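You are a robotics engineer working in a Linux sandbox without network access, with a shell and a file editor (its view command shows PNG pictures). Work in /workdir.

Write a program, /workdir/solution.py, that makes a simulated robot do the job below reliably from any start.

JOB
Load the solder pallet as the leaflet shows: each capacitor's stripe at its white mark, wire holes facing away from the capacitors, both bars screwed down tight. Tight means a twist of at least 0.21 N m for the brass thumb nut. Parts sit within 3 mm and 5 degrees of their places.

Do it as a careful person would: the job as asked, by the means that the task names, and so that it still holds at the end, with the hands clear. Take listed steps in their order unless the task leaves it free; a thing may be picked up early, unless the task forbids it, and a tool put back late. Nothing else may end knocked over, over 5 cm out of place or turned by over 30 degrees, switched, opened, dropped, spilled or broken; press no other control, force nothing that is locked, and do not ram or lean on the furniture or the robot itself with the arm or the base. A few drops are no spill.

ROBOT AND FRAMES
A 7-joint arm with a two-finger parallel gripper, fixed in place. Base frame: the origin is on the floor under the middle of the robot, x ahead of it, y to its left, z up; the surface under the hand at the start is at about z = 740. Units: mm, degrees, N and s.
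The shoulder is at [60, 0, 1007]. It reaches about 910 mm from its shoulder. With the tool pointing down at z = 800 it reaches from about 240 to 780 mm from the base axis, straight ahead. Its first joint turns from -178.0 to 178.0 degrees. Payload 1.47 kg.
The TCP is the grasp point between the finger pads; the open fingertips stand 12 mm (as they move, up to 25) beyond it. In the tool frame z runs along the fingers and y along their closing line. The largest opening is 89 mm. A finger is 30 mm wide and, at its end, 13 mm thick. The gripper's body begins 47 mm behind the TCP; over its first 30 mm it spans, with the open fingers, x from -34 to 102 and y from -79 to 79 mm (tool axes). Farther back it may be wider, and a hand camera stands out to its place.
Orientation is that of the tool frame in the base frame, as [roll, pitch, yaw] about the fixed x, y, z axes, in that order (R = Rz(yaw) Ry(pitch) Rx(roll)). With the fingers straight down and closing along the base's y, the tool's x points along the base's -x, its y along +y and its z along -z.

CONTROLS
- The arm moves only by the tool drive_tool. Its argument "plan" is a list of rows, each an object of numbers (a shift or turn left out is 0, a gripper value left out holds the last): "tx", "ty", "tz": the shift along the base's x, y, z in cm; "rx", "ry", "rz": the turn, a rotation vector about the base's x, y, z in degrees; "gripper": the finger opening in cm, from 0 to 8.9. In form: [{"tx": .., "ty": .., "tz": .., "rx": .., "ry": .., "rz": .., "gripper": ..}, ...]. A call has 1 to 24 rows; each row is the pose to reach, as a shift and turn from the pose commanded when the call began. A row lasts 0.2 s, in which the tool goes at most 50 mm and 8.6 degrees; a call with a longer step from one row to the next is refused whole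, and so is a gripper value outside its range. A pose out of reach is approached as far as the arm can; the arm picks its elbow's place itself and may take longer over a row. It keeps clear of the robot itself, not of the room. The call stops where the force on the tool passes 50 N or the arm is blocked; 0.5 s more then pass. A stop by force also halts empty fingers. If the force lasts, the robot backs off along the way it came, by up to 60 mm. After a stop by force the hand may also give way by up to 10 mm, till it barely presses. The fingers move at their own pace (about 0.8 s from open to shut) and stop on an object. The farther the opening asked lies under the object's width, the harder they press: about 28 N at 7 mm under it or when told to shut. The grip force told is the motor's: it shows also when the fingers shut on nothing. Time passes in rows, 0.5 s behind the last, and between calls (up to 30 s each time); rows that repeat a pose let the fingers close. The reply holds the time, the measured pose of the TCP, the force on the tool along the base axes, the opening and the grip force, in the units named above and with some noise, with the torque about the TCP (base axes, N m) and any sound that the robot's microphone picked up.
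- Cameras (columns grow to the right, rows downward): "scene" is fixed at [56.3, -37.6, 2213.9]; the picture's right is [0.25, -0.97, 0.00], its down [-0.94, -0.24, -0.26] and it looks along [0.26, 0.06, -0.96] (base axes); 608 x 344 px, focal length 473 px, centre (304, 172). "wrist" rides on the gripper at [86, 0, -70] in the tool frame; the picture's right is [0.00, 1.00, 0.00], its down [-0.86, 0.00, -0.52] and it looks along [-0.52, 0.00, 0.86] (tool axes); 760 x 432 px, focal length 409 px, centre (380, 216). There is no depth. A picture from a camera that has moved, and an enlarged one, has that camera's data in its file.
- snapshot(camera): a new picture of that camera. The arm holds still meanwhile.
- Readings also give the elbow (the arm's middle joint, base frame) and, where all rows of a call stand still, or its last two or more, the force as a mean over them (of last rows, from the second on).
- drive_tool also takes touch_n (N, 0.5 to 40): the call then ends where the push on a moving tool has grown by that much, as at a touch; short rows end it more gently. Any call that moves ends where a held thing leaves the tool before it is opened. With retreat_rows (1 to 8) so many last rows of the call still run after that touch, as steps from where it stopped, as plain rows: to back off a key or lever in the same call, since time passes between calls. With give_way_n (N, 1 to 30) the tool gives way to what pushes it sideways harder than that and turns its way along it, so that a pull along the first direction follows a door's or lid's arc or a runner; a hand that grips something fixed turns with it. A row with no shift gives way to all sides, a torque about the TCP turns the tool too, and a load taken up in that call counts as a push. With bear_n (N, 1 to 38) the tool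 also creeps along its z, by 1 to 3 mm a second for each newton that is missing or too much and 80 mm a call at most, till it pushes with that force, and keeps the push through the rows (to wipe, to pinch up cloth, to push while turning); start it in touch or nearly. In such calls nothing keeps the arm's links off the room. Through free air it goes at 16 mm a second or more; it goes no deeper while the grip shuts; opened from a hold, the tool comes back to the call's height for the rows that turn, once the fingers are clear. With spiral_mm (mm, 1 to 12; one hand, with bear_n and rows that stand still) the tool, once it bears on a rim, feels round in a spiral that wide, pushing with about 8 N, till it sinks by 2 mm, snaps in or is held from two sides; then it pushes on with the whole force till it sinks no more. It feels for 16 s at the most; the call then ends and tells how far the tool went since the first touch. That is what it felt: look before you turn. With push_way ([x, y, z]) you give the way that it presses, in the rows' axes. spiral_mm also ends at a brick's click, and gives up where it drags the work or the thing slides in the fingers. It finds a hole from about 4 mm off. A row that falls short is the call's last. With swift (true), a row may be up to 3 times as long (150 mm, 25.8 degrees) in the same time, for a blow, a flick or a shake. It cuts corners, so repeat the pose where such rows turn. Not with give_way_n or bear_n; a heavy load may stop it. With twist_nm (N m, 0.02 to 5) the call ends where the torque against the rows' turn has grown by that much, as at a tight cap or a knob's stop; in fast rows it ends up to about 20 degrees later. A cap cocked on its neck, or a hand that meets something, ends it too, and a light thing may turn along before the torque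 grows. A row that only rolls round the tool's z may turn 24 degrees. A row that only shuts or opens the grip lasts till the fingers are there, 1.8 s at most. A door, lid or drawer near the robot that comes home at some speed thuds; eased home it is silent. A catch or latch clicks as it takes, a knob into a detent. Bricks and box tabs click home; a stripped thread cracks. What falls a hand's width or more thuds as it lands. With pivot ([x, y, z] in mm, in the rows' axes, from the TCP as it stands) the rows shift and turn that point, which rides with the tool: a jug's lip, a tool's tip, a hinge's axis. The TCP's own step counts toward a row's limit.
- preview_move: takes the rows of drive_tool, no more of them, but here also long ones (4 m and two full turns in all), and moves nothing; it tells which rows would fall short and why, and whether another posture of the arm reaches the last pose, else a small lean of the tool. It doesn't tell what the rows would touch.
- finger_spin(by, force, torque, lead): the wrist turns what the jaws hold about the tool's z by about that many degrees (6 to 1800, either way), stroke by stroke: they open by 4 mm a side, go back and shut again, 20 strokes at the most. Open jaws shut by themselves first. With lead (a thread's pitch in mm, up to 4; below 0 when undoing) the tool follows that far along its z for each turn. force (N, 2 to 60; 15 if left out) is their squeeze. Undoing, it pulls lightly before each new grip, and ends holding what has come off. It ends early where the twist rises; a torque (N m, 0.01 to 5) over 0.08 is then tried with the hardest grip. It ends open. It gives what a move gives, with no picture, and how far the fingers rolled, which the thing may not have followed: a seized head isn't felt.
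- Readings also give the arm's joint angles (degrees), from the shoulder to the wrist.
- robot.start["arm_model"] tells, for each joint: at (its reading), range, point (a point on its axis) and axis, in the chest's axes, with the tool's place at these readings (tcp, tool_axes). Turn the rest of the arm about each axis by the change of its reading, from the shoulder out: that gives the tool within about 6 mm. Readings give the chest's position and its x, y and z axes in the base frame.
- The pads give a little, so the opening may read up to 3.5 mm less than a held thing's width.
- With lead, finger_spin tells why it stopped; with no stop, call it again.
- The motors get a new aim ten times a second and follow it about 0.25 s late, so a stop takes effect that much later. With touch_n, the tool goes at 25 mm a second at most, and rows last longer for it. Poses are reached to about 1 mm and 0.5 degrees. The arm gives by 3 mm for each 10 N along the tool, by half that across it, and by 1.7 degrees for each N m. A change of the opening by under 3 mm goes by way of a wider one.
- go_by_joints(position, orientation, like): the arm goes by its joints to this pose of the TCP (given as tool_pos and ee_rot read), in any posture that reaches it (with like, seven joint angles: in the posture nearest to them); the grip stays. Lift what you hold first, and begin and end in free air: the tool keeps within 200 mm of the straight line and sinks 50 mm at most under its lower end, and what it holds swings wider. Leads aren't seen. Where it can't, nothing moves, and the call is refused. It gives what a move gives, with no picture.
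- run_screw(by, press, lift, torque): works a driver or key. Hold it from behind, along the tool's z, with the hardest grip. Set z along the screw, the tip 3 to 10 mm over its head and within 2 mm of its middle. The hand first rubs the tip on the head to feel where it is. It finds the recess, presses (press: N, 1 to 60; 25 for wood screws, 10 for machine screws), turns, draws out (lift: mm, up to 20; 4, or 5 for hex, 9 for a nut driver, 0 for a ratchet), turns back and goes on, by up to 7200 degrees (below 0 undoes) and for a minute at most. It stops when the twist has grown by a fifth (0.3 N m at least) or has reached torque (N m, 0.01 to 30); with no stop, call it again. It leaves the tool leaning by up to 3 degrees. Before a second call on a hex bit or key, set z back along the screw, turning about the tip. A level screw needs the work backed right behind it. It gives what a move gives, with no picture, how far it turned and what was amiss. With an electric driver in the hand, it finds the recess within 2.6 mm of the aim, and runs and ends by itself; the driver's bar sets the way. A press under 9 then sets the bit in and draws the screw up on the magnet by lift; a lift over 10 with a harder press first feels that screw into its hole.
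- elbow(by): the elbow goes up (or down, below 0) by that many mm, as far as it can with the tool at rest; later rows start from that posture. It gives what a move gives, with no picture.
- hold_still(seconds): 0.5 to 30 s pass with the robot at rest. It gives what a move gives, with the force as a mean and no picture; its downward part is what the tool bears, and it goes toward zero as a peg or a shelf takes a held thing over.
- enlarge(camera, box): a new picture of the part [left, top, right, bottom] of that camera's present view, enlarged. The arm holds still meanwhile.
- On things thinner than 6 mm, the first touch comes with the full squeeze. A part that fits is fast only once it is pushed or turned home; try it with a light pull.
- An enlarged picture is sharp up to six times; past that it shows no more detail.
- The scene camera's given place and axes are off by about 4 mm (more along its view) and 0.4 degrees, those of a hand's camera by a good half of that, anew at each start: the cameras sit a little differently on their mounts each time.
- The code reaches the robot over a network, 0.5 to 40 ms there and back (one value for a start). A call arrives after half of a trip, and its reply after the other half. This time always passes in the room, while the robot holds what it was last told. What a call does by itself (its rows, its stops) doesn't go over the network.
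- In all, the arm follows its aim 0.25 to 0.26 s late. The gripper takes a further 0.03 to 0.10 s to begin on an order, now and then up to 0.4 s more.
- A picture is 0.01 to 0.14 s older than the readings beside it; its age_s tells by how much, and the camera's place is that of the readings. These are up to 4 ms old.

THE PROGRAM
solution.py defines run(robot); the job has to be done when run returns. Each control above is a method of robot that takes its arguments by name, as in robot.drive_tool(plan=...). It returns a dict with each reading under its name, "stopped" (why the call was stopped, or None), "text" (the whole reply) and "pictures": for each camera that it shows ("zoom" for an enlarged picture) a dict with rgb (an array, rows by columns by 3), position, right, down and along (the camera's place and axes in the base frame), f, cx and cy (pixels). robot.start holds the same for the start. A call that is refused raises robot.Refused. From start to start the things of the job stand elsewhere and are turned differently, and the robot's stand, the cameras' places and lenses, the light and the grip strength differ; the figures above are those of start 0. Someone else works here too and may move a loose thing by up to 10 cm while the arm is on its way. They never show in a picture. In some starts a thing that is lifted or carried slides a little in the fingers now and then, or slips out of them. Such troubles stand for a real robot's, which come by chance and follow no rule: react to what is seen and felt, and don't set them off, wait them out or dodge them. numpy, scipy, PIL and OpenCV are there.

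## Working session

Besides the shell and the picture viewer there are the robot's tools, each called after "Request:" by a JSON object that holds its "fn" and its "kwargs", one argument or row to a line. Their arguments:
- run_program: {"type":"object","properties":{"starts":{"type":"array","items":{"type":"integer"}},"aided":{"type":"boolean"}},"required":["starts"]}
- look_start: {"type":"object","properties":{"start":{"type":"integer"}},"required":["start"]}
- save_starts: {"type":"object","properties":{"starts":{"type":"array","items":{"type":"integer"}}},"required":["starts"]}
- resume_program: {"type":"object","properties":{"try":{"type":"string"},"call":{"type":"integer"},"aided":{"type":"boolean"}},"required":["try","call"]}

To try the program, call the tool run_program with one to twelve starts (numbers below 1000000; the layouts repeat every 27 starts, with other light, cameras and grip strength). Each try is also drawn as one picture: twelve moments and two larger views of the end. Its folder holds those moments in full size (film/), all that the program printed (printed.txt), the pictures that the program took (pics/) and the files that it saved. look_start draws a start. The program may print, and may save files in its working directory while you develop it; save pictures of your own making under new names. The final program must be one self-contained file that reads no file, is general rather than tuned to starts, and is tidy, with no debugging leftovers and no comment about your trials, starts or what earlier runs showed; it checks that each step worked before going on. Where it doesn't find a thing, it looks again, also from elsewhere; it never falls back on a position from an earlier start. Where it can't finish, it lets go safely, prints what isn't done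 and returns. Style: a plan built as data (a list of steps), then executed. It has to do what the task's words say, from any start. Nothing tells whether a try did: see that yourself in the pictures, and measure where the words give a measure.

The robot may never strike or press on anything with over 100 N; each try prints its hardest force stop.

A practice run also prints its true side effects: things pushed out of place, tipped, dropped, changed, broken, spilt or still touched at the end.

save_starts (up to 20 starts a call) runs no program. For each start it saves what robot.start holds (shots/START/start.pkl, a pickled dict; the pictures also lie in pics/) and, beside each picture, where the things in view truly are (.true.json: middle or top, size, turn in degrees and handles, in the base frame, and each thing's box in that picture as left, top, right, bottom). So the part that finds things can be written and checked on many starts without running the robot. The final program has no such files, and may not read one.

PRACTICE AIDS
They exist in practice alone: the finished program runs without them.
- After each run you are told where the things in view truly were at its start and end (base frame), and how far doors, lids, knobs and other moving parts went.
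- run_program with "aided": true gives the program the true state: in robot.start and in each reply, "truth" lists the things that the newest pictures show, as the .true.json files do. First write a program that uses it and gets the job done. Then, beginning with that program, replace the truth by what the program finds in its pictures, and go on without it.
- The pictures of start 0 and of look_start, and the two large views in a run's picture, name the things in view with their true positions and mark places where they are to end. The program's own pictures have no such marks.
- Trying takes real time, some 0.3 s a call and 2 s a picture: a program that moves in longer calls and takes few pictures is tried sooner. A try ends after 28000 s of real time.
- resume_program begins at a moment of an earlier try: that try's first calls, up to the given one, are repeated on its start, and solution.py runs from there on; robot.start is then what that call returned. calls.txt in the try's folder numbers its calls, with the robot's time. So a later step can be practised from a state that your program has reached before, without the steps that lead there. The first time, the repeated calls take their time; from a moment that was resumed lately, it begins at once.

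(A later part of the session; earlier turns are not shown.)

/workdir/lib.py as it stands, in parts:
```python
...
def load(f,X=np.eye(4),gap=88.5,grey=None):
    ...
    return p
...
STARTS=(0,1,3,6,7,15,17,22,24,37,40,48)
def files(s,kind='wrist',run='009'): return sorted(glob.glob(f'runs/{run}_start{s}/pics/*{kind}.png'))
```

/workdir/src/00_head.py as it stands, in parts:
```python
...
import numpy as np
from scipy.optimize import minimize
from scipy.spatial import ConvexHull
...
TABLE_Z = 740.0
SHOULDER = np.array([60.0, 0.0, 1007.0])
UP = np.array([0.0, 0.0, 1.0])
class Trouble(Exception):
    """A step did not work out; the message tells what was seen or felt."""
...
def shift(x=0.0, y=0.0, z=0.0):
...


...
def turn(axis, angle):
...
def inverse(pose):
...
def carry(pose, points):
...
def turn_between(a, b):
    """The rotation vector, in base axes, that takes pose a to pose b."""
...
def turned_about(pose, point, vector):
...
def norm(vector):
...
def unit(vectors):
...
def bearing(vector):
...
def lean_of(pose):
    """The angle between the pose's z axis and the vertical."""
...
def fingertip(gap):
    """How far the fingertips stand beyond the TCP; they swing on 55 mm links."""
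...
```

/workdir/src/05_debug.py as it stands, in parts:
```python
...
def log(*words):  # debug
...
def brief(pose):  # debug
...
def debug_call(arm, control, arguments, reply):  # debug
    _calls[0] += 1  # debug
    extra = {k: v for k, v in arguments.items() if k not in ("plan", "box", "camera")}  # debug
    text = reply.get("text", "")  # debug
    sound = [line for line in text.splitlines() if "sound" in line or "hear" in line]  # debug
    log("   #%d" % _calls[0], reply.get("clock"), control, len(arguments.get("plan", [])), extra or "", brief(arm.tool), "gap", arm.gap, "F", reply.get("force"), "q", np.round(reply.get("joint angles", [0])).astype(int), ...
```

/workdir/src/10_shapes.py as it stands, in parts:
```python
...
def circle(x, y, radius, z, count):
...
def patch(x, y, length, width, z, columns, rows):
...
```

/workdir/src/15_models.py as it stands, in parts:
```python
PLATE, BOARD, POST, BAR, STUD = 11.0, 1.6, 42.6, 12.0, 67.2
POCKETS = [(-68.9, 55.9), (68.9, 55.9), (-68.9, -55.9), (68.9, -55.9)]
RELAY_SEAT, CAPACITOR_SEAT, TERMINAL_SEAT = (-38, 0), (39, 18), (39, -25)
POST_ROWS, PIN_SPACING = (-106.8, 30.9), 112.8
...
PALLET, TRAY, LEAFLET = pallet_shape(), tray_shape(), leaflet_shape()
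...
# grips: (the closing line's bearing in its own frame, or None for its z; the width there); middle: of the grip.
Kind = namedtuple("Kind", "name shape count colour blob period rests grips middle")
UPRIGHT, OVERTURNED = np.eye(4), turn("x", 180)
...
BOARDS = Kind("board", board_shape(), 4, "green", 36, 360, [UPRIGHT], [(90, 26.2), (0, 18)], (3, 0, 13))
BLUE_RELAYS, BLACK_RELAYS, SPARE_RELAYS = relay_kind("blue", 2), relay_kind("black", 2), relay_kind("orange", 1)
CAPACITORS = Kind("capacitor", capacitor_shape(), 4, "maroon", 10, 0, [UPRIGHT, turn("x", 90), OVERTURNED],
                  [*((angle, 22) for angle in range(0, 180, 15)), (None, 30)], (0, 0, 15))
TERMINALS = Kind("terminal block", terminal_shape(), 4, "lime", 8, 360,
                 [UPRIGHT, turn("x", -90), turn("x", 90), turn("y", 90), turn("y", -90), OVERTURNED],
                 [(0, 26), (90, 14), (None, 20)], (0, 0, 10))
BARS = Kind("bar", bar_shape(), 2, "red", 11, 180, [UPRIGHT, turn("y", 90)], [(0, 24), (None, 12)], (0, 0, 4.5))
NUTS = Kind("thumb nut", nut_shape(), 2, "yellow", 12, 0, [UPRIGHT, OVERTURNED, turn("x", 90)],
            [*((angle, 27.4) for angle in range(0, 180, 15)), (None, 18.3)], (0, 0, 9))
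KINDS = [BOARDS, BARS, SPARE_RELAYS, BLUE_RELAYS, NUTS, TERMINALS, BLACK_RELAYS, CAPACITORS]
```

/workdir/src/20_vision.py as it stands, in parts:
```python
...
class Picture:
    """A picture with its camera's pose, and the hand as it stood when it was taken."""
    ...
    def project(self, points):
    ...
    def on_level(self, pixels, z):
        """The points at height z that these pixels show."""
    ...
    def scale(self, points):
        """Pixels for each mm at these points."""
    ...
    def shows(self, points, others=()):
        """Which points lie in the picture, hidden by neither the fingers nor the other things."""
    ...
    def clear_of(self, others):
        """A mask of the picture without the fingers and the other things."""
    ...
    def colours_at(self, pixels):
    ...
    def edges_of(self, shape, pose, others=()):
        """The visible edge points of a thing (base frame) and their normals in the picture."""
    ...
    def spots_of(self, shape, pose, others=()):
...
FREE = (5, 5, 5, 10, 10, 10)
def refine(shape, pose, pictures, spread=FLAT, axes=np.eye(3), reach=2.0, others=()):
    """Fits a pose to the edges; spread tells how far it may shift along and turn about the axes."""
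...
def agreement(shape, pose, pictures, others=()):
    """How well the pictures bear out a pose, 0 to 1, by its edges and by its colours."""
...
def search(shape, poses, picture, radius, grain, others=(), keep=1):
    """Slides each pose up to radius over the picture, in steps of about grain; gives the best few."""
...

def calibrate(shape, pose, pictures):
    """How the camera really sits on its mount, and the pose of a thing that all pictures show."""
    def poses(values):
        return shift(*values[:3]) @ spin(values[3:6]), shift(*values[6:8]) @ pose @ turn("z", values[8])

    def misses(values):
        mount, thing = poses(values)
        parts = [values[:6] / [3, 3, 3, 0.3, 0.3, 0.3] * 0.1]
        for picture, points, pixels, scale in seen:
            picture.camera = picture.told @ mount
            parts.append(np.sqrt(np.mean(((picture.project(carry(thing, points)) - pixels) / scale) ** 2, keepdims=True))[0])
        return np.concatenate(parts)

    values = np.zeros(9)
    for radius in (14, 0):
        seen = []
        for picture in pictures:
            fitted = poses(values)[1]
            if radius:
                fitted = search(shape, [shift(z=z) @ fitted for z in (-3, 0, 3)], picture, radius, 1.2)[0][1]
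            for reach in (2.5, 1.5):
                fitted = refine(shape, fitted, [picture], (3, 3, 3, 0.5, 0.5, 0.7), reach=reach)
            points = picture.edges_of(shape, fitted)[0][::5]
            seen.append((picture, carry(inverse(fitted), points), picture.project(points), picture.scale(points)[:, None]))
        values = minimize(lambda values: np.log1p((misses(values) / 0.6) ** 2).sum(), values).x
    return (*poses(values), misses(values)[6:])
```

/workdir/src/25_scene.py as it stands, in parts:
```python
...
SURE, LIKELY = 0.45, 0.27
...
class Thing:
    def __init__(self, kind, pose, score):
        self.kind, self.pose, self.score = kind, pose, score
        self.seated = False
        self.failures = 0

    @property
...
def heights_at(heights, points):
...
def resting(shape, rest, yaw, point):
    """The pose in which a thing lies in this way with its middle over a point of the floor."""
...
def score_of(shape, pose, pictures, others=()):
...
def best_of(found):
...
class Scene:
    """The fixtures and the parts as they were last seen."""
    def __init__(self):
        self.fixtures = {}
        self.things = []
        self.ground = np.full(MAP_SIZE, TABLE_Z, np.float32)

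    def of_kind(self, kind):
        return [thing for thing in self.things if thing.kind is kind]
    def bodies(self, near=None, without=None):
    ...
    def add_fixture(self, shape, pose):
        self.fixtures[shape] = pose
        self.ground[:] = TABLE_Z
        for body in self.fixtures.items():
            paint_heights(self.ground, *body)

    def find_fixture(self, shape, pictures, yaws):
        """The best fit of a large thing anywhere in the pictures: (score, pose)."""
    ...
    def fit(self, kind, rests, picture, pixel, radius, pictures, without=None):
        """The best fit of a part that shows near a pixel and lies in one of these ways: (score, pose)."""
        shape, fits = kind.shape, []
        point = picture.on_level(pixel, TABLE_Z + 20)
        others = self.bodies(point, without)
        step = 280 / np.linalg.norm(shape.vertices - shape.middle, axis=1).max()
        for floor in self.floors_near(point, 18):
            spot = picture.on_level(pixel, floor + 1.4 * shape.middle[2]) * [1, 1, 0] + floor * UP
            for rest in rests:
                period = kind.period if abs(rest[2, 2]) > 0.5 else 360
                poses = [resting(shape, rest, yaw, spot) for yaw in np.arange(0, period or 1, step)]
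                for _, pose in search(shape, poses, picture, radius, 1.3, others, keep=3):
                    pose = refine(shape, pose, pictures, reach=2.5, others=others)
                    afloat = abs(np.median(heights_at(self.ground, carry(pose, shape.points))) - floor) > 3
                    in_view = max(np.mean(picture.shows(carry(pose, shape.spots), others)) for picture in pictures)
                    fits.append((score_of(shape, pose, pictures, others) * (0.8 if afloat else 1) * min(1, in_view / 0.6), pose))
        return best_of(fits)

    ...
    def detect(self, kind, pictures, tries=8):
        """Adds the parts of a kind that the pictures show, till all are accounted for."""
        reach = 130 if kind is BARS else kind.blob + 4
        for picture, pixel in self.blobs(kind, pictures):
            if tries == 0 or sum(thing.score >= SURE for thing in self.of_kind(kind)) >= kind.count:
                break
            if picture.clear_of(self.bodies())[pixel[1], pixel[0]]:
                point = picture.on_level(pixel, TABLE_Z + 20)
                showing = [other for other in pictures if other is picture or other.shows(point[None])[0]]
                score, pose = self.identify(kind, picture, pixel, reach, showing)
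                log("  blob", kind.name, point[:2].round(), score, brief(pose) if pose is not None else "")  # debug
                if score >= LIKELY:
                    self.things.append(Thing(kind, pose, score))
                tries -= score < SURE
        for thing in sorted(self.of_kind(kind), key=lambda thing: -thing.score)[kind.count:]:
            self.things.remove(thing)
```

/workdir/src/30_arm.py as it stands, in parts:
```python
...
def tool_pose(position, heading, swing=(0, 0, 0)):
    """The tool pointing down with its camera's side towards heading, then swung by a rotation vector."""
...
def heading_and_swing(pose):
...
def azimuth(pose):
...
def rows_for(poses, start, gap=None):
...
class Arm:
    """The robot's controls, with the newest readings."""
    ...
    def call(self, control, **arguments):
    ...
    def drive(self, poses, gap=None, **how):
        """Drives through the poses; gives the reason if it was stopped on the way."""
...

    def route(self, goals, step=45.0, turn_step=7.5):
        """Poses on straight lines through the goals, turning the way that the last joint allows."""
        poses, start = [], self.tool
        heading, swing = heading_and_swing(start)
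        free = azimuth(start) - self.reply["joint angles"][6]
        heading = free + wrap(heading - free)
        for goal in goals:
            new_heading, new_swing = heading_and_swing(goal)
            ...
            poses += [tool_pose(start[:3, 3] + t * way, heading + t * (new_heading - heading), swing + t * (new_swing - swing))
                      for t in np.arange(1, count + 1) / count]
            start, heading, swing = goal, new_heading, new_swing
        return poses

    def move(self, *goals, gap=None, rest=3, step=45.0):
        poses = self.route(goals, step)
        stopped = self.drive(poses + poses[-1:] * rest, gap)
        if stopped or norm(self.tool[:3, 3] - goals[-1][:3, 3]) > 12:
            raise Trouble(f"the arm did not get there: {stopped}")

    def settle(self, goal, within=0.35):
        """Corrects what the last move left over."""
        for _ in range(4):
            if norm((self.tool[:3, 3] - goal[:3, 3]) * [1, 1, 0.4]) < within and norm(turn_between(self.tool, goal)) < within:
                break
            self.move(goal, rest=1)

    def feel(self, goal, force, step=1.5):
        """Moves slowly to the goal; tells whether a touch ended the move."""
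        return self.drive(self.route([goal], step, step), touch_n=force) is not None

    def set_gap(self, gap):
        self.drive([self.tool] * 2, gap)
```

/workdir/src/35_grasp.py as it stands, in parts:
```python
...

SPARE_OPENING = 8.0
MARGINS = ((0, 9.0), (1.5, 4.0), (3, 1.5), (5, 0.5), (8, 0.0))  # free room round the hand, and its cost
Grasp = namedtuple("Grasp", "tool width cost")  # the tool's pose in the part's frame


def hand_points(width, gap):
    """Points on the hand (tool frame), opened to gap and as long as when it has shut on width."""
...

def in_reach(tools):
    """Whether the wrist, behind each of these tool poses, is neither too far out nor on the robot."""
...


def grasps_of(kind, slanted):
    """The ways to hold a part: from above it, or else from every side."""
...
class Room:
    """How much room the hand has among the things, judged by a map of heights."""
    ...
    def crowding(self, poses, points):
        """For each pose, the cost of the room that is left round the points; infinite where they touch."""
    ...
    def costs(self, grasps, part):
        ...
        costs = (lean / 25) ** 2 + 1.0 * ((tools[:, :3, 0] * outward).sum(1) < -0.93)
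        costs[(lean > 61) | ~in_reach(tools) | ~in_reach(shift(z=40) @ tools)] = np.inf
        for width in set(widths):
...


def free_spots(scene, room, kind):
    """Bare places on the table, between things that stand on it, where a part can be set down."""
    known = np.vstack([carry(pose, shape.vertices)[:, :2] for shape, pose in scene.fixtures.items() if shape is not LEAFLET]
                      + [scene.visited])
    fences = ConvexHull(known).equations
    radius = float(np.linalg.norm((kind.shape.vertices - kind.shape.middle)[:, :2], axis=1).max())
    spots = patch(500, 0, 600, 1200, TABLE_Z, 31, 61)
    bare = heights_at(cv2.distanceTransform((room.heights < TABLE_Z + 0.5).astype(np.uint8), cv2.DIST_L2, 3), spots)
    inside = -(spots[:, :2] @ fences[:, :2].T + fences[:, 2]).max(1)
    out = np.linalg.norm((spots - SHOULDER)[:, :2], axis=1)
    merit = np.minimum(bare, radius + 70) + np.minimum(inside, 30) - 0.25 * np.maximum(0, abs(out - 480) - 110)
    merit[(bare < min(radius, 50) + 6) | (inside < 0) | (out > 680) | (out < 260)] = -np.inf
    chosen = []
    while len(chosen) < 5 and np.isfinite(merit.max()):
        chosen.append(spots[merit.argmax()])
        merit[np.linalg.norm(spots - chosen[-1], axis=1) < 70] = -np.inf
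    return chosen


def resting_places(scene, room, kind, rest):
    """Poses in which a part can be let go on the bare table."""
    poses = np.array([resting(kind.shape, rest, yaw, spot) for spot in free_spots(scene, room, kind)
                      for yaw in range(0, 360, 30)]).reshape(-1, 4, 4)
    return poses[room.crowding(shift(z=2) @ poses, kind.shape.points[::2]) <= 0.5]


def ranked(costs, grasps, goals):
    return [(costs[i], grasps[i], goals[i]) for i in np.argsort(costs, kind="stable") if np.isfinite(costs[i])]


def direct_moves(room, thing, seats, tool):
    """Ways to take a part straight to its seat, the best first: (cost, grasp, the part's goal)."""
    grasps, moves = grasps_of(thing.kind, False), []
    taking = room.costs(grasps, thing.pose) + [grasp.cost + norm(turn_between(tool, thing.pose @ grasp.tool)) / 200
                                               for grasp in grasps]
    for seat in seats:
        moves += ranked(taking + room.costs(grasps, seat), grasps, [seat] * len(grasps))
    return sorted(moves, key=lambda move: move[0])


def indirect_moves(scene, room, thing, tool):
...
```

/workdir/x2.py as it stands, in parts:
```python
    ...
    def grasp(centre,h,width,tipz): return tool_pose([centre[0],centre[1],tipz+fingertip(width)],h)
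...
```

View /workdir/view/a.png

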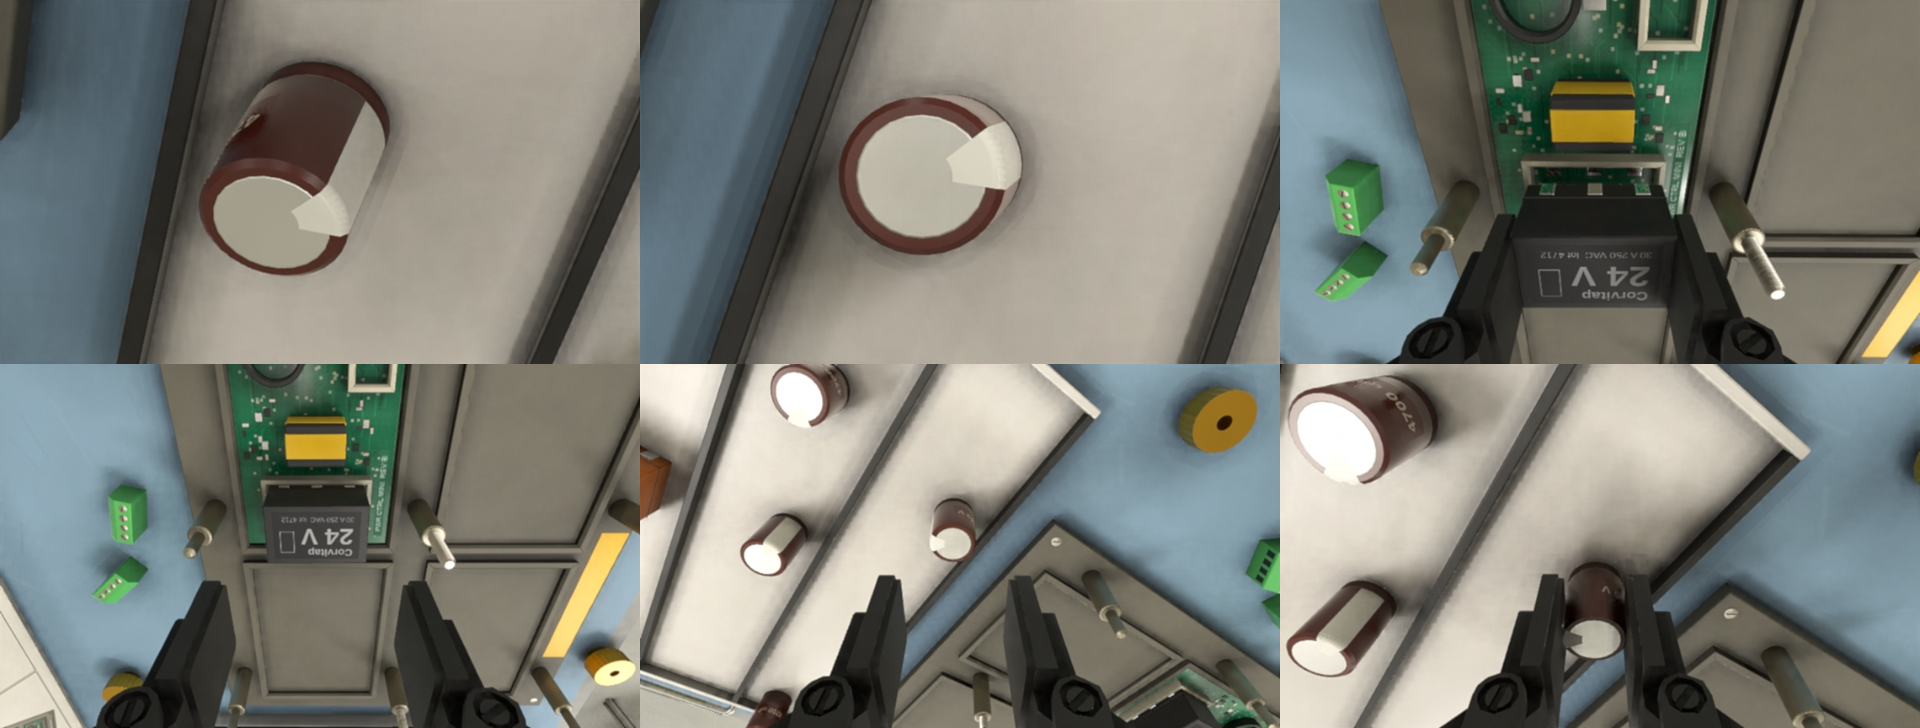

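```bash
cd /workdir; sed -n '/^def run/,$p' runs/009_start0/solution.py | head -50; cat t2.py; cat g1.py | head -20
```

```text
def run(robot):
    a=A(robot)
    a.look([500,0,740],430,90 if robot.start['tool_pos'][1]>0 else -90,0,hold=3); p=a.snap()
    hsv=cv2.cvtColor(p['rgb'],cv2.COLOR_RGB2HSV); m=((hsv[...,0]>14)&(hsv[...,0]<35)&(hsv[...,1]>110)&(hsv[...,2]>60)).astype(np.uint8)
    n,l,s,c=cv2.connectedComponentsWithStats(m); k=1+np.argmax(s[1:,4]); C=back(p,c[k][0],c[k][1],748)+[119,-38,0]
    for y,h in ((-420,-90),(-210,-90),(0,-90),(0,90),(210,90),(420,90)):
        a.look([C[0]+50,C[1]+y,740],420,h,0,hold=3); a.snap()
    for h in (135,45,-45,-135):
        a.look(C,260,h,31.2,hold=3); p=a.snap(); a.zoom(p,C,1.8)
    if abs(robot.start['tool_pos'][0]-442.8)<.3:
        a.look([690,125,750],220,0,20,hold=3); p=a.snap(); a.zoom(p,[690,125,750],3)
        a.look([315,119,750],220,-90,62,hold=3); p=a.snap(); a.zoom(p,[315,119,750],5)
        a.look([315,119,750],180,90,31,hold=3); p=a.snap(); a.zoom(p,[315,119,750],4)
        a.look([591,-314,750],220,0,31,hold=3); p=a.snap(); a.zoom(p,[591,-314,750],4);a.zoom(p,[598,-200,750],4)
        a.look([360,250,750],220,90,60,hold=3); p=a.snap(); a.zoom(p,[360,230,750],2.5)
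        a.look([640,250,750],260,-90,60,hold=3); p=a.snap(); a.zoom(p,[640,230,750],2.5)
        a.go([560,350,1000]); a.look([780,150,820],400,90,65,hold=3); p=a.snap()
from lib import *
import pickle
P=pallet_shape(); out={}
for s in STARTS:
    p=load(files(s)[1]); t=time.time()
    T=search(P,[shift(500,0,740)@turn('z',-90+a) for a in np.arange(-12,13,3)],p,200,2.5)[0][1]
    T=refine(P,T,[p],reach=5)
    ps=[load(f) for f in files(s)[1:12]]; ps=[q for q in ps if len(q.edges_of(P,T)[0])>250]
    X,T2,e=calibrate(P,T,ps)
    print(s,len(ps),X[:3,3].round(1),turn_between(np.eye(4),X).round(2),T2[:2,3].round(1),round(bearing(T2[:3,0]),2),e.round(1),round(time.time()-t,1))
    out[s]=X,T2
pickle.dump(out,open('cal.pkl','wb'))
from off import *; from mont import *
X=np.array([1.8,2.4,1.4,-.07,0,-.07])
p=corrected(load('runs/006_start0/pics/012_zoom.png'),X)
a=grid(ortho(p,[511,-223,741.6],86,130,90,7),130,90,7)
b=grid(ortho(p,[511,-223,746.6],86,130,90,7),130,90,7)
mont([a,b],2,'view/a.png')
p=corrected(load('runs/008_start0/pics/059_wrist.png'),X)
cv2.imwrite('view/b.png',grid(ortho(p,[480,10,748],-90,340,300,3.5),340,300,3.5,20))
```

```bash
cd /workdir; python - <<'E'
s=open('src/35_grasp.py').read()
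i=s.index('def free_spots')
s=s[:i]+'''def free_spots(scene, room, kind):
    """Bare places on the table, between things that stand on it, where a part can be set down."""
    fences = ConvexHull(np.array(scene.footing)).equations
    radius = float(np.linalg.norm((kind.shape.vertices - kind.shape.middle)[:, :2], axis=1).max())
    spots = patch(500, 0, 600, 1200, TABLE_Z, 61, 121)
    bare = heights_at(cv2.distanceTransform((room.heights < TABLE_Z + 0.5).astype(np.uint8), cv2.DIST_L2, 3), spots)
    inside = -(spots[:, :2] @ fences[:, :2].T + fences[:, 2]).max(1)
    out = np.linalg.norm((spots - SHOULDER)[:, :2], axis=1)
    merit = np.minimum(bare, radius + 70) + np.minimum(inside, 30) - 0.25 * np.maximum(0, abs(out - 480) - 110)
    merit[(bare < min(radius, 50) + 6) | (inside < 0) | (out > 680) | (out < 260)] = -np.inf
    chosen = []
    while len(chosen) < 5 and np.isfinite(merit.max()):
        chosen.append(spots[merit.argmax()])
        merit[np.linalg.norm(spots - chosen[-1], axis=1) < 70] = -np.inf
    return chosen


def moves_to(goals, grasps, costs, room):
    """Each grasp with each goal that leaves the hand room, the best first."""
    moves = []
    for goal, extra in goals:
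        total = costs + extra + room.costs(grasps, goal)
        moves += [Move(total[i], grasps[i], goal) for i in np.flatnonzero(np.isfinite(total))]
    return sorted(moves, key=lambda move: move.cost)


def moves_to_table(scene, room, kind, rests, grasps, costs):
    """Moves that leave a part on a free spot, lying in one of these ways."""
    spots, moves = free_spots(scene, room, kind), []
    for rest in rests:
        lean = np.array([180 - lean_of(rest @ grasp.tool) for grasp in grasps])
        promise = np.where(lean < MOST_LEAN, costs + (lean / 25) ** 2, np.inf)
        some = [i for i in np.argsort(promise)[:240] if np.isfinite(promise[i])]
        goals = [(resting(kind.shape, rest, yaw, spot), 0.3 * rank) for rank, spot in enumerate(spots) for yaw in range(0, 360, 30)]
        goals = [goal for goal in goals if room.crowding(shift(z=2) @ goal[0][None], kind.shape.points[::2])[0] <= 0.5]
        if some:
            moves += moves_to(goals, [grasps[i] for i in some], costs[some], room)
    return sorted(moves, key=lambda move: move.cost)


def taking_costs(room, thing, grasps, tool):
    """What each grasp costs where the part lies, with a little for turning the hand."""
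    tools = thing.pose @ np.array([grasp.tool for grasp in grasps])
    turning = np.arccos(((np.einsum("nij,ij->n", tools[:, :3, :3], tool[:3, :3]) - 1) / 2).clip(-1, 1))
    return room.costs(grasps, thing.pose) + [grasp.cost for grasp in grasps] + 0.3 * turning


def moves_for(scene, thing, seats, tool):
    """Ways to move a part, in falling order of worth: to its seat, upright onto the table, or at least free."""
    kind, room = thing.kind, Room(scene.heights(without=thing))
    upright = lean_of(thing.pose) < 3
    direct = []
    if upright:
        grasps = grasps_of(kind, False)
        direct = moves_to([(seat, 0) for seat in seats], grasps, taking_costs(room, thing, grasps, tool), room)
    yield from (move for move in direct if move.cost < CRAMPED)
    grasps = grasps_of(kind, True)
    costs = taking_costs(room, thing, grasps, tool)
    yield from sorted(direct + [move._replace(cost=move.cost + 4)
                                for move in moves_to_table(scene, room, kind, [UPRIGHT], grasps, costs)],
                      key=lambda move: move.cost)
    if not upright:
        nearly = [turn(axis, angle) for axis in "xy" for angle in (-12, 12)]
        for rests in (nearly, [rest for rest in kind.rests if abs(rest[2, 2]) < 0.5], [OVERTURNED]):
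            yield from moves_to_table(scene, room, kind, rests, grasps, costs)
'''
s=s.replace('''SPARE_OPENING = 8.0
''','''SPARE_OPENING, MOST_LEAN, CRAMPED = 8.0, 61.0, 9.0
''').replace('''  # the tool's pose in the part's frame
''','''  # the tool's pose in the part's frame
Move = namedtuple("Move", "cost grasp goal")
''').replace("(lean > 61)","(lean > MOST_LEAN)")
open('src/35_grasp.py','w').write(s)

s=open('src/30_arm.py').read()
i=s.index('    def move(self')
s=s[:i]+'''    def move(self, *goals, gap=None, rest=3, step=45.0):
        poses = self.route(goals, step, dwell=1)
        stopped = self.drive(poses + poses[-1:] * (rest - 1), gap)
        if stopped or norm(self.tool[:3, 3] - goals[-1][:3, 3]) > 12:
            raise Trouble(f"the arm did not get there: {stopped}")

    def settle(self, goal, within=0.35):
        """Corrects the position that the last move left; small turns would only stir the joints."""
        for _ in range(5):
            miss = goal[:3, 3] - self.tool[:3, 3]
            if norm(miss * [1, 1, 0.4]) < within:
                break
            self.drive([shift(*miss) @ self.tool] * 3)

    def feel(self, way, force, step=1.5):
        """Shifts the tool slowly; tells whether a touch ended the move."""
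        count = int(norm(way) / step) + 1
        return self.drive([shift(*np.asarray(way) * (row + 1) / count) @ self.tool for row in range(count)], touch_n=force) is not None

    def set_gap(self, gap):
        self.drive([self.tool] * 2, gap)

    def reaches(self, *goals):
        poses = self.route(goals, 200, 40)
        return len(poses) > 24 or "would fall short" not in self.call("preview_move", plan=rows_for(poses, self.tool))
'''
s=s.replace("def route(self, goals, step=45.0, turn_step=7.5):","def route(self, goals, step=45.0, turn_step=7.5, dwell=0):")
s=s.replace("for t in np.arange(1, count + 1) / count]","for t in (np.arange(1, count + 1 + dwell) / count).clip(0, 1)]")
open('src/30_arm.py','w').write(s)

s=open('src/25_scene.py').read()
s=s.replace('''        self.things = []
''','''        self.things = []
        self.footing = []  # points that are known to lie over the table
        self.mirages = []  # kinds and places of what turned out to be nothing
''',1)
s=s.replace('''        self.fixtures[shape] = pose
''','''        self.fixtures[shape] = pose
        self.footing.extend(carry(pose, shape.points[::10])[:, :2])
''')
s=s.replace('''                    self.things.append(Thing(kind, pose, score))
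''','''                    self.things.append(Thing(kind, pose, score))
                    if score >= SURE:
                        self.footing.extend(carry(pose, kind.shape.points[::10])[:, :2])
''')
s=s.replace('''            if picture.clear_of(self.bodies())[pixel[1], pixel[0]]:
                point = picture.on_level(pixel, TABLE_Z + 20)
''','''            point = picture.on_level(pixel, TABLE_Z + 20)
            mistaken = sum(other is kind and norm(place - point) < 20 for other, place in self.mirages) > 1
            if picture.clear_of(self.bodies())[pixel[1], pixel[0]] and not mistaken:
''')
s=s.replace("key=lambda thing: -thing.score)[kind.count:]","key=lambda thing: -thing.score - thing.seated)[kind.count:]")
s=s.replace("sum(thing.score >= SURE for","sum(thing.seated or thing.score >= SURE for")
s+='''
    def update(self, pictures):
        """Forgets the loose parts that are no longer where they were, and looks for all that are missing."""
        for thing in [thing for thing in self.things if not thing.seated]:
            shape, others = thing.kind.shape, self.bodies(thing.middle, thing)
            showing = [picture for picture in pictures if picture.shows(carry(thing.pose, shape.spots), others).mean() > 0.8]
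            if showing:
                pose = refine(shape, thing.pose, showing, others=others)
                if score_of(shape, pose, showing, others) < max(0.7 * LIKELY, 0.5 * thing.score):
                    log("  gone", thing.kind.name, brief(thing.pose))  # debug
                    self.things.remove(thing)
        for kind in KINDS:
            if len(self.of_kind(kind)) < kind.count:
                self.detect(kind, pictures)

    def confirm(self, thing, pictures):
        """Fits a part closely round its known pose, either way round if its sides differ little: (score, pose)."""
        shape, others, fits = thing.kind.shape, self.bodies(thing.middle, thing), []
        for flip in (0, 180) if thing.kind is TERMINALS else (0,):
            pose = turned_about(thing.pose, thing.middle, flip * UP)
            turns = [turned_about(pose, thing.middle, angle * UP) for angle in ((0, -4, 4, -9, 9) if thing.kind.period else (0,))]
            for start in (pose, *(found for _, found in search(shape, turns, pictures[0], 7, 0.7, others))):
                fitted = refine(shape, refine(shape, start, pictures, others=others), pictures, reach=1.0, others=others)
                fits.append((score_of(shape, fitted, pictures, others), fitted))
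        return best_of(fits)

    def fit_leaning(self, kind, picture, pixel, radius, pictures, without=None):
        """The best fit of a part that lies in any way at all on what is under it: (score, pose)."""
        shape, heights, fits = kind.shape, self.heights(without), []
        point = picture.on_level(pixel, TABLE_Z + 25)
        others = self.bodies(point, without)

        def laid(pose):
            for _ in range(3):
                points = carry(pose, shape.points)
                level = carry(pose, shape.middle)[2] + (heights_at(heights, points) - points[:, 2]).clip(None, 15).max()
                pose = shift(*picture.on_level(picture.project(carry(pose, shape.middle)), level) - carry(pose, shape.middle)) @ pose
            return pose

        starts = [shift(*point) @ turn("z", yaw) @ turn("x", lean) @ turn("z", roll) @ shift(*-shape.middle)
                  for lean in (range(10, 180, 20) if kind.shape.points.max() < 50 else (4, 10, 20))
                  for yaw in np.linspace(0, 360, int(4 + 16 * np.sin(np.radians(lean))), endpoint=False)
                  for roll in np.arange(0, kind.period or 1, 22.5)]
        for _, pose in search(shape, [laid(pose) for pose in starts], picture, radius, 1.5, others, keep=14):
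            pose = laid(pose)
            for reach in (5, 2.5, 1.2):
                pose = refine(shape, pose, pictures, FREE, reach=reach, others=others)
            fits.append((score_of(shape, pose, pictures, others), pose))
        return best_of(fits)
'''
open('src/25_scene.py','w').write(s)

s=open('src/20_vision.py').read()
s=s.replace("\n\n\n\ndef calibrate","\n\n\ndef calibrate")
s+='''

def turned_to_stripe(pose, pictures):
    """An upright capacitor's pose, turned about its axis so that its stripe is where the pictures show it."""
    shape, around, edges = CAPACITORS.shape, np.zeros(720), np.zeros(720)
    for picture, (radius, z) in product(pictures, ((9.2, 30), (9.8, 29.9), (10.5, 29.3), (11, 26), (11, 22), (11, 8))):
        ring = circle(0, 0, radius, z, 720)
        eye = carry(inverse(pose), picture.eye)
        seen = picture.shows(carry(pose, ring)) & ((unit(ring * [1, 1, 0]) @ unit(eye) > 0.2) | (z > 29.5))
        light = np.log(picture.colours_at(picture.project(carry(pose, ring)))[:, 1:].mean(1) + 0.2 * picture.grey.mean())
        slope = gaussian_filter1d(light, 3, order=1, mode="wrap") * seen
        edges += np.roll(slope, 46) - np.roll(slope, -46)
        if z > 29.5:
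            around += gaussian_filter1d(light, 30, mode="wrap")
    near = around.argmax() + np.arange(-30, 31)
    return pose @ turn("z", near[edges[near % 720].argmax()] / 2 + 90)
'''
s=s.replace("    shape, around, edges = CAPACITORS.shape, np.zeros(720), np.zeros(720)","    around, edges = np.zeros(720), np.zeros(720)")
open('src/20_vision.py','w').write(s)
s=open('src/00_head.py').read()
s=s.replace("from scipy.optimize","from scipy.ndimage import gaussian_filter1d\nfrom scipy.optimize")
open('src/00_head.py','w').write(s)
E
cat > src/32_eye.py <<'E'


class Eye:
    """The wrist camera, with what is known of its mount and of the light."""

    def __init__(self, arm):
        self.arm, self.mount = arm, np.eye(4)
        self.finder = Picture(arm.reply["pictures"]["wrist"], arm.tool, arm.gap)
        self.on_tool, self.grey = inverse(arm.tool) @ self.finder.told, self.finder.grey

    def corrected(self, picture):
        picture.camera, picture.grey = picture.told @ self.mount, self.grey
        return picture

    def look(self):
        data = self.arm.call("snapshot", camera="wrist")["pictures"]["wrist"]
        return self.corrected(Picture(data, self.arm.tool, self.arm.gap))

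    def look_closely(self, points, margin):
        """An enlarged picture of the points, with margin mm round them."""
        self.finder.camera = self.arm.tool @ self.on_tool @ self.mount
        size, pixels = np.array(self.finder.rgb.shape[1::-1]), self.finder.project(points)
        half = np.ptp(pixels, axis=0) / 2 + margin * self.finder.scale(points).mean()
        half = size * np.clip((half / size).max(), 1 / 8, 1 / 2)
        if half[0] > 0.45 * size[0]:
            return self.look()
        middle = np.clip((pixels.min(0) + pixels.max(0)) / 2, half, size - half)
        box = [*map(float, middle - half), *map(float, middle + half)]
        data = self.arm.call("enlarge", camera="wrist", box=box)["pictures"]["zoom"]
        return self.corrected(Picture(data, self.arm.tool, self.arm.gap))

    def pose_to_see(self, point, distance, heading, straight_down=False):
        """Where the tool has to be for a point to lie in the middle of the picture."""
        along = self.on_tool[:3, 2]
        tool = tool_pose((0, 0, 0), heading) @ turn("y", straight_down * np.degrees(np.arctan2(-along[0], along[2])))
        return shift(*point - carry(tool, self.on_tool[:3, 3] + distance * along)) @ tool
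E
cat > src/40_work.py <<'E'


# ---------------------------------------------------------------- the work

HOVER = 60.0  # this far behind a grasp, the part lies in the middle of the picture
FLIGHT_LEVELS = TABLE_Z + np.array([56.0, 84.0, 120.0, 180.0, 280.0])
THREAD_START, THREAD_PITCH, TIGHTENING_NM = 5.7, 1.0, 0.3

# A place for a part: on which place's part it lies (None: on the pallet), where, and how high its rim is.
Place = namedtuple("Place", "name kind carrier offset rim")
Hold = namedtuple("Hold", "thing pose width")  # the part's pose in the tool's frame


class Work:
    def __init__(self, robot):
        self.arm = Arm(robot)
        self.eye = Eye(self.arm)
        self.scene = Scene()
        self.hold = None
        self.filled = {}

    # ------------------------------------------------------------ getting about

    def outline(self):
        """Points on the hand and on what it holds, in the tool's frame."""
        points = hand_points(min(self.arm.gap, 30), self.arm.gap)
        return np.vstack([points, carry(self.hold.pose, self.hold.thing.kind.shape.points[::3])]) if self.hold else points

    def clearance(self, gap=None):
        """A test of whether tool poses keep the hand, and its load, well above everything."""
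        points = self.outline() if gap is None else np.vstack([self.outline(), hand_points(gap, gap)])
        heights = cv2.dilate(self.scene.heights(self.hold and self.hold.thing), np.ones((21, 21))) + 10
        heights = np.maximum(heights, FLIGHT_LEVELS[0] - 3)

        def is_clear(poses):
            placed = np.array([carry(pose, points) for pose in poses])
            return (placed[..., 2] > heights_at(heights, placed)).all()

        return points, is_clear

    def travel(self, goal, gap=None, keep_clear=False):
        """Goes up, across and down to a pose by a low way that is clear; with keep_clear it may stay higher."""
        points, is_clear = self.clearance(gap)
        for _ in range(20 * keep_clear):
            if not is_clear([goal]):
                goal = shift(z=8) @ goal
        for level, *pulls in sorted(product(FLIGHT_LEVELS, (0, 130), (0, 130)), key=lambda way: way[0] + 0.5 * sum(way[1:])):
            ends = [shift(z=max(0, level - carry(pose, points)[:, 2].min())) @ pose for pose in (self.arm.tool, goal)]
            way = [ends[0], *(shift(x=-pull) @ end for end, pull in zip(ends, pulls) if pull), ends[1]]
            across = self.arm.route(way, 12)[len(self.arm.route(way[:1], 12)) - 1:]
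            if is_clear(across) and in_reach(np.array(across), 10).all():
                break
        else:
            raise Trouble("there is no clear way for the hand")
        if gap is not None and norm(way[0] - self.arm.tool) > 1:
            self.arm.move(way[0], rest=1)
        self.arm.move(*(pose for pose, after in zip(way, way[1:] + [goal]) if norm(pose - after) > 0.01), goal, gap=gap)

    def view(self, point, distance, heading, straight_down=False):
        self.travel(self.eye.pose_to_see(np.asarray(point, float), distance, heading, straight_down), 89, keep_clear=True)
        return self.eye.look()

    # ------------------------------------------------------------ finding things

    def overview(self):
        """Pictures from straight above, along the whole width of the workplace."""
        pallet, side = self.scene.fixtures[PALLET], np.sign(self.arm.tool[1, 3]) or 1
        return [self.view(pallet[:3, 3] + [50, side * y, 0], 420, side * heading, True)
                for y, heading in ((420, 90), (210, 90), (0, 90), (0, -90), (-210, -90), (-420, -90))]

    def find_pallet(self):
        for x, y in ((500, 0), (500, 280), (500, -280), (350, 0), (650, 0)):
            picture = self.view((x, y, TABLE_Z), 430, 90 * (np.sign(y or self.arm.tool[1, 3]) or 1), True)
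            for yaws in (range(-99, -80, 3), range(0, 360, 4)):
                _, pose = self.scene.find_fixture(PALLET, [picture], yaws)
                if pose is not None:
                    spots, colours = picture.spots_of(PALLET, pose)
                    grey = picture.colours_at(picture.project(spots[colours == "grey"]))
                    picture.grey = np.median(grey, 0) if len(grey) else picture.grey
                    log("pallet", brief(pose), agreement(PALLET, pose, [picture]), picture.grey)  # debug
                    if min(agreement(PALLET, pose, [picture])) > 0.4:
                        self.eye.grey = picture.grey
                        return self.scene.add_fixture(PALLET, pose)
        raise Trouble("the pallet is nowhere to be seen")

    def survey(self):
        """Measures the camera's mount on the pallet, then finds the tray, the leaflet and the parts."""
        pictures = self.overview()
        for shape, (yaws, points) in product((LEAFLET,), [(range(-102, -77, 6), None)]):
            score, pose = self.scene.find_fixture(shape, pictures, yaws)
            if score > 0.35:
                self.scene.add_fixture(shape, pose)
        pallet = self.scene.fixtures[PALLET]
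        corners_seen = sorted((carry(pallet, (x, y, PLATE)) for x, y in POCKETS), key=lambda point: bearing(point - pallet[:3, 3]))
        if self.arm.tool[1, 3] > pallet[1, 3]:
            corners_seen.reverse()
        close = [self.view(point, 225, bearing(point - pallet[:3, 3])) for point in corners_seen]
        showing = [picture for picture in pictures + close if len(picture.edges_of(PALLET, pallet)[0]) > 250]
        self.eye.mount, pallet, misses = calibrate(PALLET, pallet, showing)
        log("mount", self.eye.mount[:3, 3], turn_between(np.eye(4), self.eye.mount), brief(pallet), misses)  # debug
        if np.median(misses) > 1:
            raise Trouble("the pictures of the pallet disagree")
        self.scene.add_fixture(PALLET, pallet)
        pictures = [self.eye.corrected(picture) for picture in pictures]
        for shape in (TRAY, LEAFLET):
            for yaws in (range(-102, -77, 6), range(0, 180, 6)):
                score, pose = self.scene.find_fixture(shape, pictures, yaws)
                log("fixture", shape is TRAY, score, brief(pose) if pose is not None else "")  # debug
                if score > 0.35:
                    self.scene.add_fixture(shape, pose)
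                    break
        self.scene.update(pictures)
        log("FOUND", [(kind.name, [round(thing.score, 2) for thing in self.scene.of_kind(kind)]) for kind in KINDS])  # debug

    def loose(self, kind):
        return [thing for thing in self.scene.of_kind(kind) if not thing.seated]

    def look_around(self, point):
        """Brings the scene up to date round a point, from two sides."""
        point = np.array([*point[:2], TABLE_Z])
        outward = bearing(point - SHOULDER)
        near = point - max(0, norm((point - SHOULDER)[:2]) - 640) * unit((point - SHOULDER) * [1, 1, 0])
        self.scene.update([self.view(near, 330, outward + side, True) for side in (-60, 60)])

    def choose(self, kind):
        """The loose part of a kind to try next; if none is known, it is looked for further and further."""
        pallet = self.scene.fixtures[PALLET][:3, 3]
        searches = [lambda: self.scene.update(self.overview()),
                    *(lambda offset=offset: self.look_around(pallet + offset)
                      for offset in ((0, 0, 0), (0, 300, 0), (0, -300, 0), (-200, 0, 0), (200, 0, 0), (200, 400, 0), (200, -400, 0)))]
        while not self.loose(kind):
            if not searches:
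                raise Trouble(f"no {kind.name} is to be seen")
            searches.pop(0)()
        return min(self.loose(kind), key=lambda thing: 3 * thing.failures + (lean_of(thing.pose) > 3) - min(thing.score, SURE)
                   + norm(thing.middle - pallet) / 2000)

    def examine(self, thing):
        """Measures a part under the hand; if it is not as expected, from more sides."""
        kind, scene = thing.kind, self.scene
        shape = kind.shape
        pictures = [self.eye.look_closely(carry(thing.pose, shape.vertices), 14)]
        score, pose = scene.confirm(thing, pictures)
        others = scene.bodies(thing.middle, thing)
        free = refine(shape, pose, pictures, (2, 2, 2, 5, 5, 3), reach=1.5, others=others)
        gain = score_of(shape, free, pictures, others) - score
        log("  examine", kind.name, score, brief(pose), "free", gain, brief(free))  # debug
        askew = gain > 0.05 and (norm(turn_between(pose, free)) > 3 or abs(free[2, 3] - pose[2, 3]) > 2.5)
        if score < SURE or askew or (lean_of(pose) > 3 and not thing.studied):
            score, pose, pictures = self.study(thing, pictures)
        if score < LIKELY:
            scene.things.remove(thing)
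            scene.mirages.append((kind, thing.middle))
            raise Trouble(f"the {kind.name} is not where it was seen")
        if kind is CAPACITORS and lean_of(pose) < 3:
            pose = turned_to_stripe(pose, pictures)
            log("  stripe", brief(pose))  # debug
        elif not kind.period and lean_of(pose) >= 3:
            pose = pose @ turn("z", bearing(pose[2, :2]) - 90)
        thing.pose, thing.score = pose, score

    def study(self, thing, pictures):
        """Looks at a part from two more sides and tries every way it may lie: (score, pose, pictures)."""
        kind, scene, point = thing.kind, self.scene, thing.middle
        shape, start = kind.shape, self.arm.tool
        heading, swing = heading_and_swing(start)
        for side in (-80, 80, -140, 140, -35, 35):
            tool = shift(z=25) @ turned_about(start, point, side * UP)
            tool = tool if in_reach(tool) else turned_about(shift(z=25) @ start, point, side * start[:3, 2])
            if len(pictures) < 3 and in_reach(tool) and self.arm.reaches(tool):
                self.travel(tool, 89, keep_clear=True)
                pictures.append(self.eye.look_closely(carry(thing.pose, shape.vertices), 28))
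        best = scene.confirm(thing, pictures)
        pixel = pictures[-1].project(point)
        best = best_of([best, scene.fit(kind, kind.rests, pictures[-1], pixel, 18, pictures, thing)])
        others = scene.bodies(point, thing)
        free = refine(shape, best[1], pictures, FREE, reach=3, others=others)
        score, pose = best_of([(score_of(shape, free, pictures, others), free),
                               scene.fit_leaning(kind, pictures[-1], pixel, 18, pictures, thing) if best[0] < 0.6 else (0, None)])
        log("  study", kind.name, best[0], brief(best[1]), "free", score, brief(pose))  # debug
        thing.studied = True
        return *best_of([best, (score - 0.05, pose)]), pictures

    # ------------------------------------------------------------ taking and leaving

    def plan(self, thing, seats):
        """The best move for a part that the arm can follow."""
        refused = []
        for move in moves_for(self.scene, thing, seats, self.arm.tool):
            tools = [thing.pose @ move.grasp.tool, move.goal @ move.grasp.tool]
            if any(norm(turn_between(tool, other)) < 6 and norm(tool - other) < 15 for tool in tools for other in refused + thing.missed):
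                continue
            log("  move", move.cost, move.grasp.width, brief(tools[0]), "->", brief(tools[1]))  # debug
            refused += [tool for tool in tools if not self.arm.reaches(shift(z=HOVER) @ tool, tool)]
            if not any(tool is other for tool in tools for other in refused):
                return move
            if len(refused) > 30:
                break
        raise Trouble(f"there is no way to take the {thing.kind.name}")

    def hover_over(self, thing, seats):
        """Goes to where a part can be seen well: behind the grasp that it seems to call for."""
        try:
            tool = thing.pose @ self.plan(thing, seats).grasp.tool @ shift(z=-HOVER)
        except Trouble:
            outward = bearing(thing.middle - SHOULDER)
            views = [self.eye.pose_to_see(thing.middle, 190, outward + side, down) for down in (False, True) for side in (0, 90, -90, 170)]
            tool = next((tool for tool in views if in_reach(tool)), views[0])
        self.travel(tool, 60, keep_clear=True)

    def take(self, thing, grasp):
        tool, shape = thing.pose @ grasp.tool, thing.kind.shape
        out = unit(UP - tool[:3, 1] * tool[2, 1])
        above = (carry(thing.pose, shape.vertices) @ out).max() - (carry(tool, hand_points(grasp.width, 0)) @ out).min() + 4
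        self.travel(shift(*out * above) @ tool, grasp.width + SPARE_OPENING)
        self.arm.settle(shift(*out * above) @ tool, 0.7)
        self.arm.feel(-out * above, 6, 4)
        if (self.arm.tool[:3, 3] - tool[:3, 3]) @ out > 2.5:
            thing.missed.append(tool)
            raise Trouble(f"something is in the fingers' way at the {thing.kind.name}")
        self.arm.set_gap(grasp.width - 8)
        if abs(self.arm.gap - grasp.width) > 3:
            self.arm.set_gap(grasp.width + SPARE_OPENING)
            raise Trouble(f"the fingers did not shut on the {thing.kind.name}")
        pose = inverse(self.arm.tool) @ thing.pose
        pose[1, 3] -= carry(pose, thing.kind.middle)[1]
        self.hold = Hold(thing, pose, grasp.width)
        if lean_of(thing.pose) < 3:
            picture = self.eye.look_closely(carry(thing.pose, shape.vertices), 6)
            others = self.scene.bodies(thing.middle, thing)
            seen = refine(shape, self.arm.tool @ pose, [picture], (1, 1, 0, 0, 0, 1.5 * bool(thing.kind.period)), reach=1.5, others=others)
            log("  in hand", score_of(shape, seen, [picture], others), (inverse(self.arm.tool) @ seen - pose)[:3, 3], turn_between(self.arm.tool @ pose, seen))  # debug
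            self.hold = Hold(thing, inverse(self.arm.tool) @ seen, grasp.width)
        self.arm.move(shift(z=8) @ self.arm.tool, rest=1, step=8)

    def holds(self):
        return self.hold is not None and abs(self.arm.gap - self.hold.width) < 4

    def check_hold(self):
        """Sees whether the part has slid or turned between the pads, and notes where it is now."""
        thing, pose, width = self.hold
        if not self.holds():
            raise Trouble(f"the {thing.kind.name} has slipped out")
        shape, tool = thing.kind.shape, self.arm.tool
        old = tool @ pose
        picture = self.eye.look_closely(carry(old, shape.vertices), 10)

        def fitted(start, reach):
            found = refine(shape, start, [picture], (3, 0.2, 3, 0, 8, 0), tool[:3, :3], reach)
            return score_of(shape, found, [picture]), found

        before, best = score_of(shape, old, [picture]), fitted(old, 1.5)
        if best[0] < max(SURE, 0.8 * thing.score):
            pivot = carry(tool, (0, 0, 15))
            starts = [shift(*tool[:3, :3] @ (x, 0, z)) @ turned_about(old, pivot, angle * tool[:3, 1])
                      for x, z, angle in product((-5, 0, 5), (0, 4, 8), (-20, -8, 0, 8, 20))]
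            best = best_of([best, *(fitted(start, 3) for start in starts)])
        moved = abs(picture.project(carry(best[1], shape.vertices)) - picture.project(carry(old, shape.vertices))).max() / picture.scale(old[:3, 3])
        log("  hold", before, best[0], moved, (inverse(tool) @ best[1] - pose)[:3, 3], turn_between(old, best[1]) @ tool[:3, :3])  # debug
        if moved > 0.6 and best[0] > before + 0.08:
            self.hold = Hold(thing, inverse(tool) @ best[1], width)
            log("  SLID")  # debug
        if best[0] < 0.2:
            raise Trouble(f"the {thing.kind.name} is not as it should be in the fingers")

    def let_go(self):
        """Opens the fingers and draws back to where the part can be seen."""
        thing, pose, width = self.hold
        thing.pose, thing.studied, thing.missed, self.hold = self.arm.tool @ pose, False, [], None
        self.arm.set_gap(width + SPARE_OPENING)
        tool = self.arm.tool
        self.arm.move(shift(*unit(UP - tool[:3, 1] * tool[2, 1]) * HOVER) @ tool, step=20)

    def set_down(self, goal):
        thing = self.hold.thing
        self.travel(shift(z=40) @ goal @ inverse(self.hold.pose))
        self.check_hold()
        tool = goal @ inverse(self.hold.pose)
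        self.arm.move(shift(z=14) @ tool)
        self.arm.feel(-22 * UP, 4)
        if self.arm.tool[2, 3] > tool[2, 3] + 8:
            raise Trouble(f"the spot for the {thing.kind.name} is not free")
        self.let_go()
        rest = min(thing.kind.rests, key=lambda rest: norm(rest[2] - goal[2] * [1, 1, 1, 0]))
        thing.pose = resting(thing.kind.shape, rest, bearing((goal @ inverse(rest))[:3, 0]), thing.middle * [1, 1, 0] + TABLE_Z * UP)

    def put_aside(self):
        """Leaves the held part on a free spot, as upright as it can."""
        thing, pose, width = self.hold
        room, kind = Room(self.scene.heights(without=thing)), thing.kind
        for rest in kind.rests:
            for move in moves_to_table(self.scene, room, kind, [rest], [Grasp(inverse(pose), width, 0)], np.zeros(1))[:40:8]:
                try:
                    return self.set_down(move.goal)
                except Trouble:
                    if not self.holds():
                        return None
        raise Trouble(f"there is no free spot for the {kind.name}")

    def recover(self, point, thorough):
        """After a mishap: frees the hand and looks at how things stand."""
        if self.holds():
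            self.put_aside()
        if self.hold:
            point = self.arm.tool[:3, 3]
            self.scene.things.remove(self.hold.thing)
            self.hold = None
        self.look_around(point)
        if thorough:
            self.scene.update(self.overview())

    # ------------------------------------------------------------ putting parts in their places

    def carrier_of(self, place):
        """The shape and pose of what the place is on."""
        return (BOARDS.shape, self.filled[place.carrier].pose) if place.carrier else (PALLET, self.scene.fixtures[PALLET])

    def seats_of(self, place, carrier=None):
        """The poses in which a part is right in its place."""
        seat = (self.carrier_of(place)[1] if carrier is None else carrier) @ shift(*place.offset)
        return [seat @ turn("z", angle) for angle in range(0, 360, 30 if place.kind is NUTS else place.kind.period or 360)]

    def sight_carrier(self, place, without):
        """The pose of the board or pallet as it shows from here."""
        shape, pose = self.carrier_of(place)
        others = [body for body in self.scene.bodies(self.arm.tool[:3, 3], without) if body[1] is not pose and body[0] is not PALLET]
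        if self.hold:
            others.append((self.hold.thing.kind.shape, self.arm.tool @ self.hold.pose))
        picture = self.eye.look()
        seen = refine(shape, pose, [picture], (1.5, 1.5, 0, 0, 0, 0.7), reach=1.8, others=others)
        edges = agreement(shape, seen, [picture], others)[0]
        log("  carrier", edges, (seen - pose)[:2, 3], turn_between(pose, seen)[2])  # debug
        if place.carrier and edges > 0.3:
            self.filled[place.carrier].pose = seen
        return seen if edges > 0.3 else pose

    def insert(self, place, seat):
        """Lowers the held part into its place, feeling for the bottom."""
        arm, thing = self.arm, self.hold.thing
        for attempt in range(6):
            tool = seat @ inverse(self.hold.pose)
            if attempt == 0:
                self.travel(shift(z=place.rim + 14) @ tool)
            else:
                arm.move(shift(z=tool[2, 3] + place.rim + 8 - arm.tool[2, 3]) @ arm.tool)
            self.check_hold()
            seat = min(self.seats_of(place, self.sight_carrier(place, thing)), key=lambda other: norm(other - seat))
            tool = seat @ inverse(self.hold.pose)
            if 180 - lean_of(tool) > 12:
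                raise Trouble(f"the {thing.kind.name} has turned in the fingers")
            arm.move(shift(z=place.rim + 1.5) @ tool)
            arm.settle(shift(z=place.rim + 1.5) @ tool)

            def height():
                return (arm.tool @ self.hold.pose)[2, 3] - seat[2, 3]

            arm.feel(-(height() + 4) * UP, 5, 1.0)
            for force in (8, 12):
                if 0.7 < height() < place.rim - 0.8:
                    arm.feel(-(height() + 5) * UP, force, 1.0)
            if attempt >= 2 and abs(height() - place.rim) < 2:
                arm.drive([arm.tool] * 3, bear_n=9, spiral_mm=3)
            log("  insert", attempt, "height", height(), (arm.tool - tool)[:2, 3], turn_between(tool, arm.tool))  # debug
            if height() < 1.3 and self.holds():
                self.let_go()
                thing.pose = seat
                return
        raise Trouble(f"the {thing.kind.name} does not go into its place")

    def sits_in(self, thing, place):
        seat = min(self.seats_of(place), key=lambda seat: norm(turn_between(seat, thing.pose)))
        miss, twist = thing.pose[:3, 3] - seat[:3, 3], turn_between(seat, thing.pose) * [1, 1, place.kind is not NUTS]
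        log("  sits", place.name, miss, twist)  # debug
        return norm(miss) < 2.2 and norm(twist) < 3.2

    def fill(self, place):
        """Puts a part into its place and sees that it is there, whatever comes between."""
        thing, mishaps = None, 0
        for _ in range(14):
            if thing not in self.scene.things:
                thing = self.choose(place.kind)
            try:
                self.hover_over(thing, self.seats_of(place))
                self.examine(thing)
                if not self.sits_in(thing, place):
                    seats = self.seats_of(place)
                    move = self.plan(thing, seats)
                    self.take(thing, move.grasp)
                    if not any(move.goal is seat for seat in seats):
                        self.set_down(move.goal)
                        continue
                    self.insert(place, move.goal)
                    self.examine(thing)
                if self.sits_in(thing, place):
                    thing.seated, self.filled[place] = True, thing
                    return
            except Trouble as trouble:
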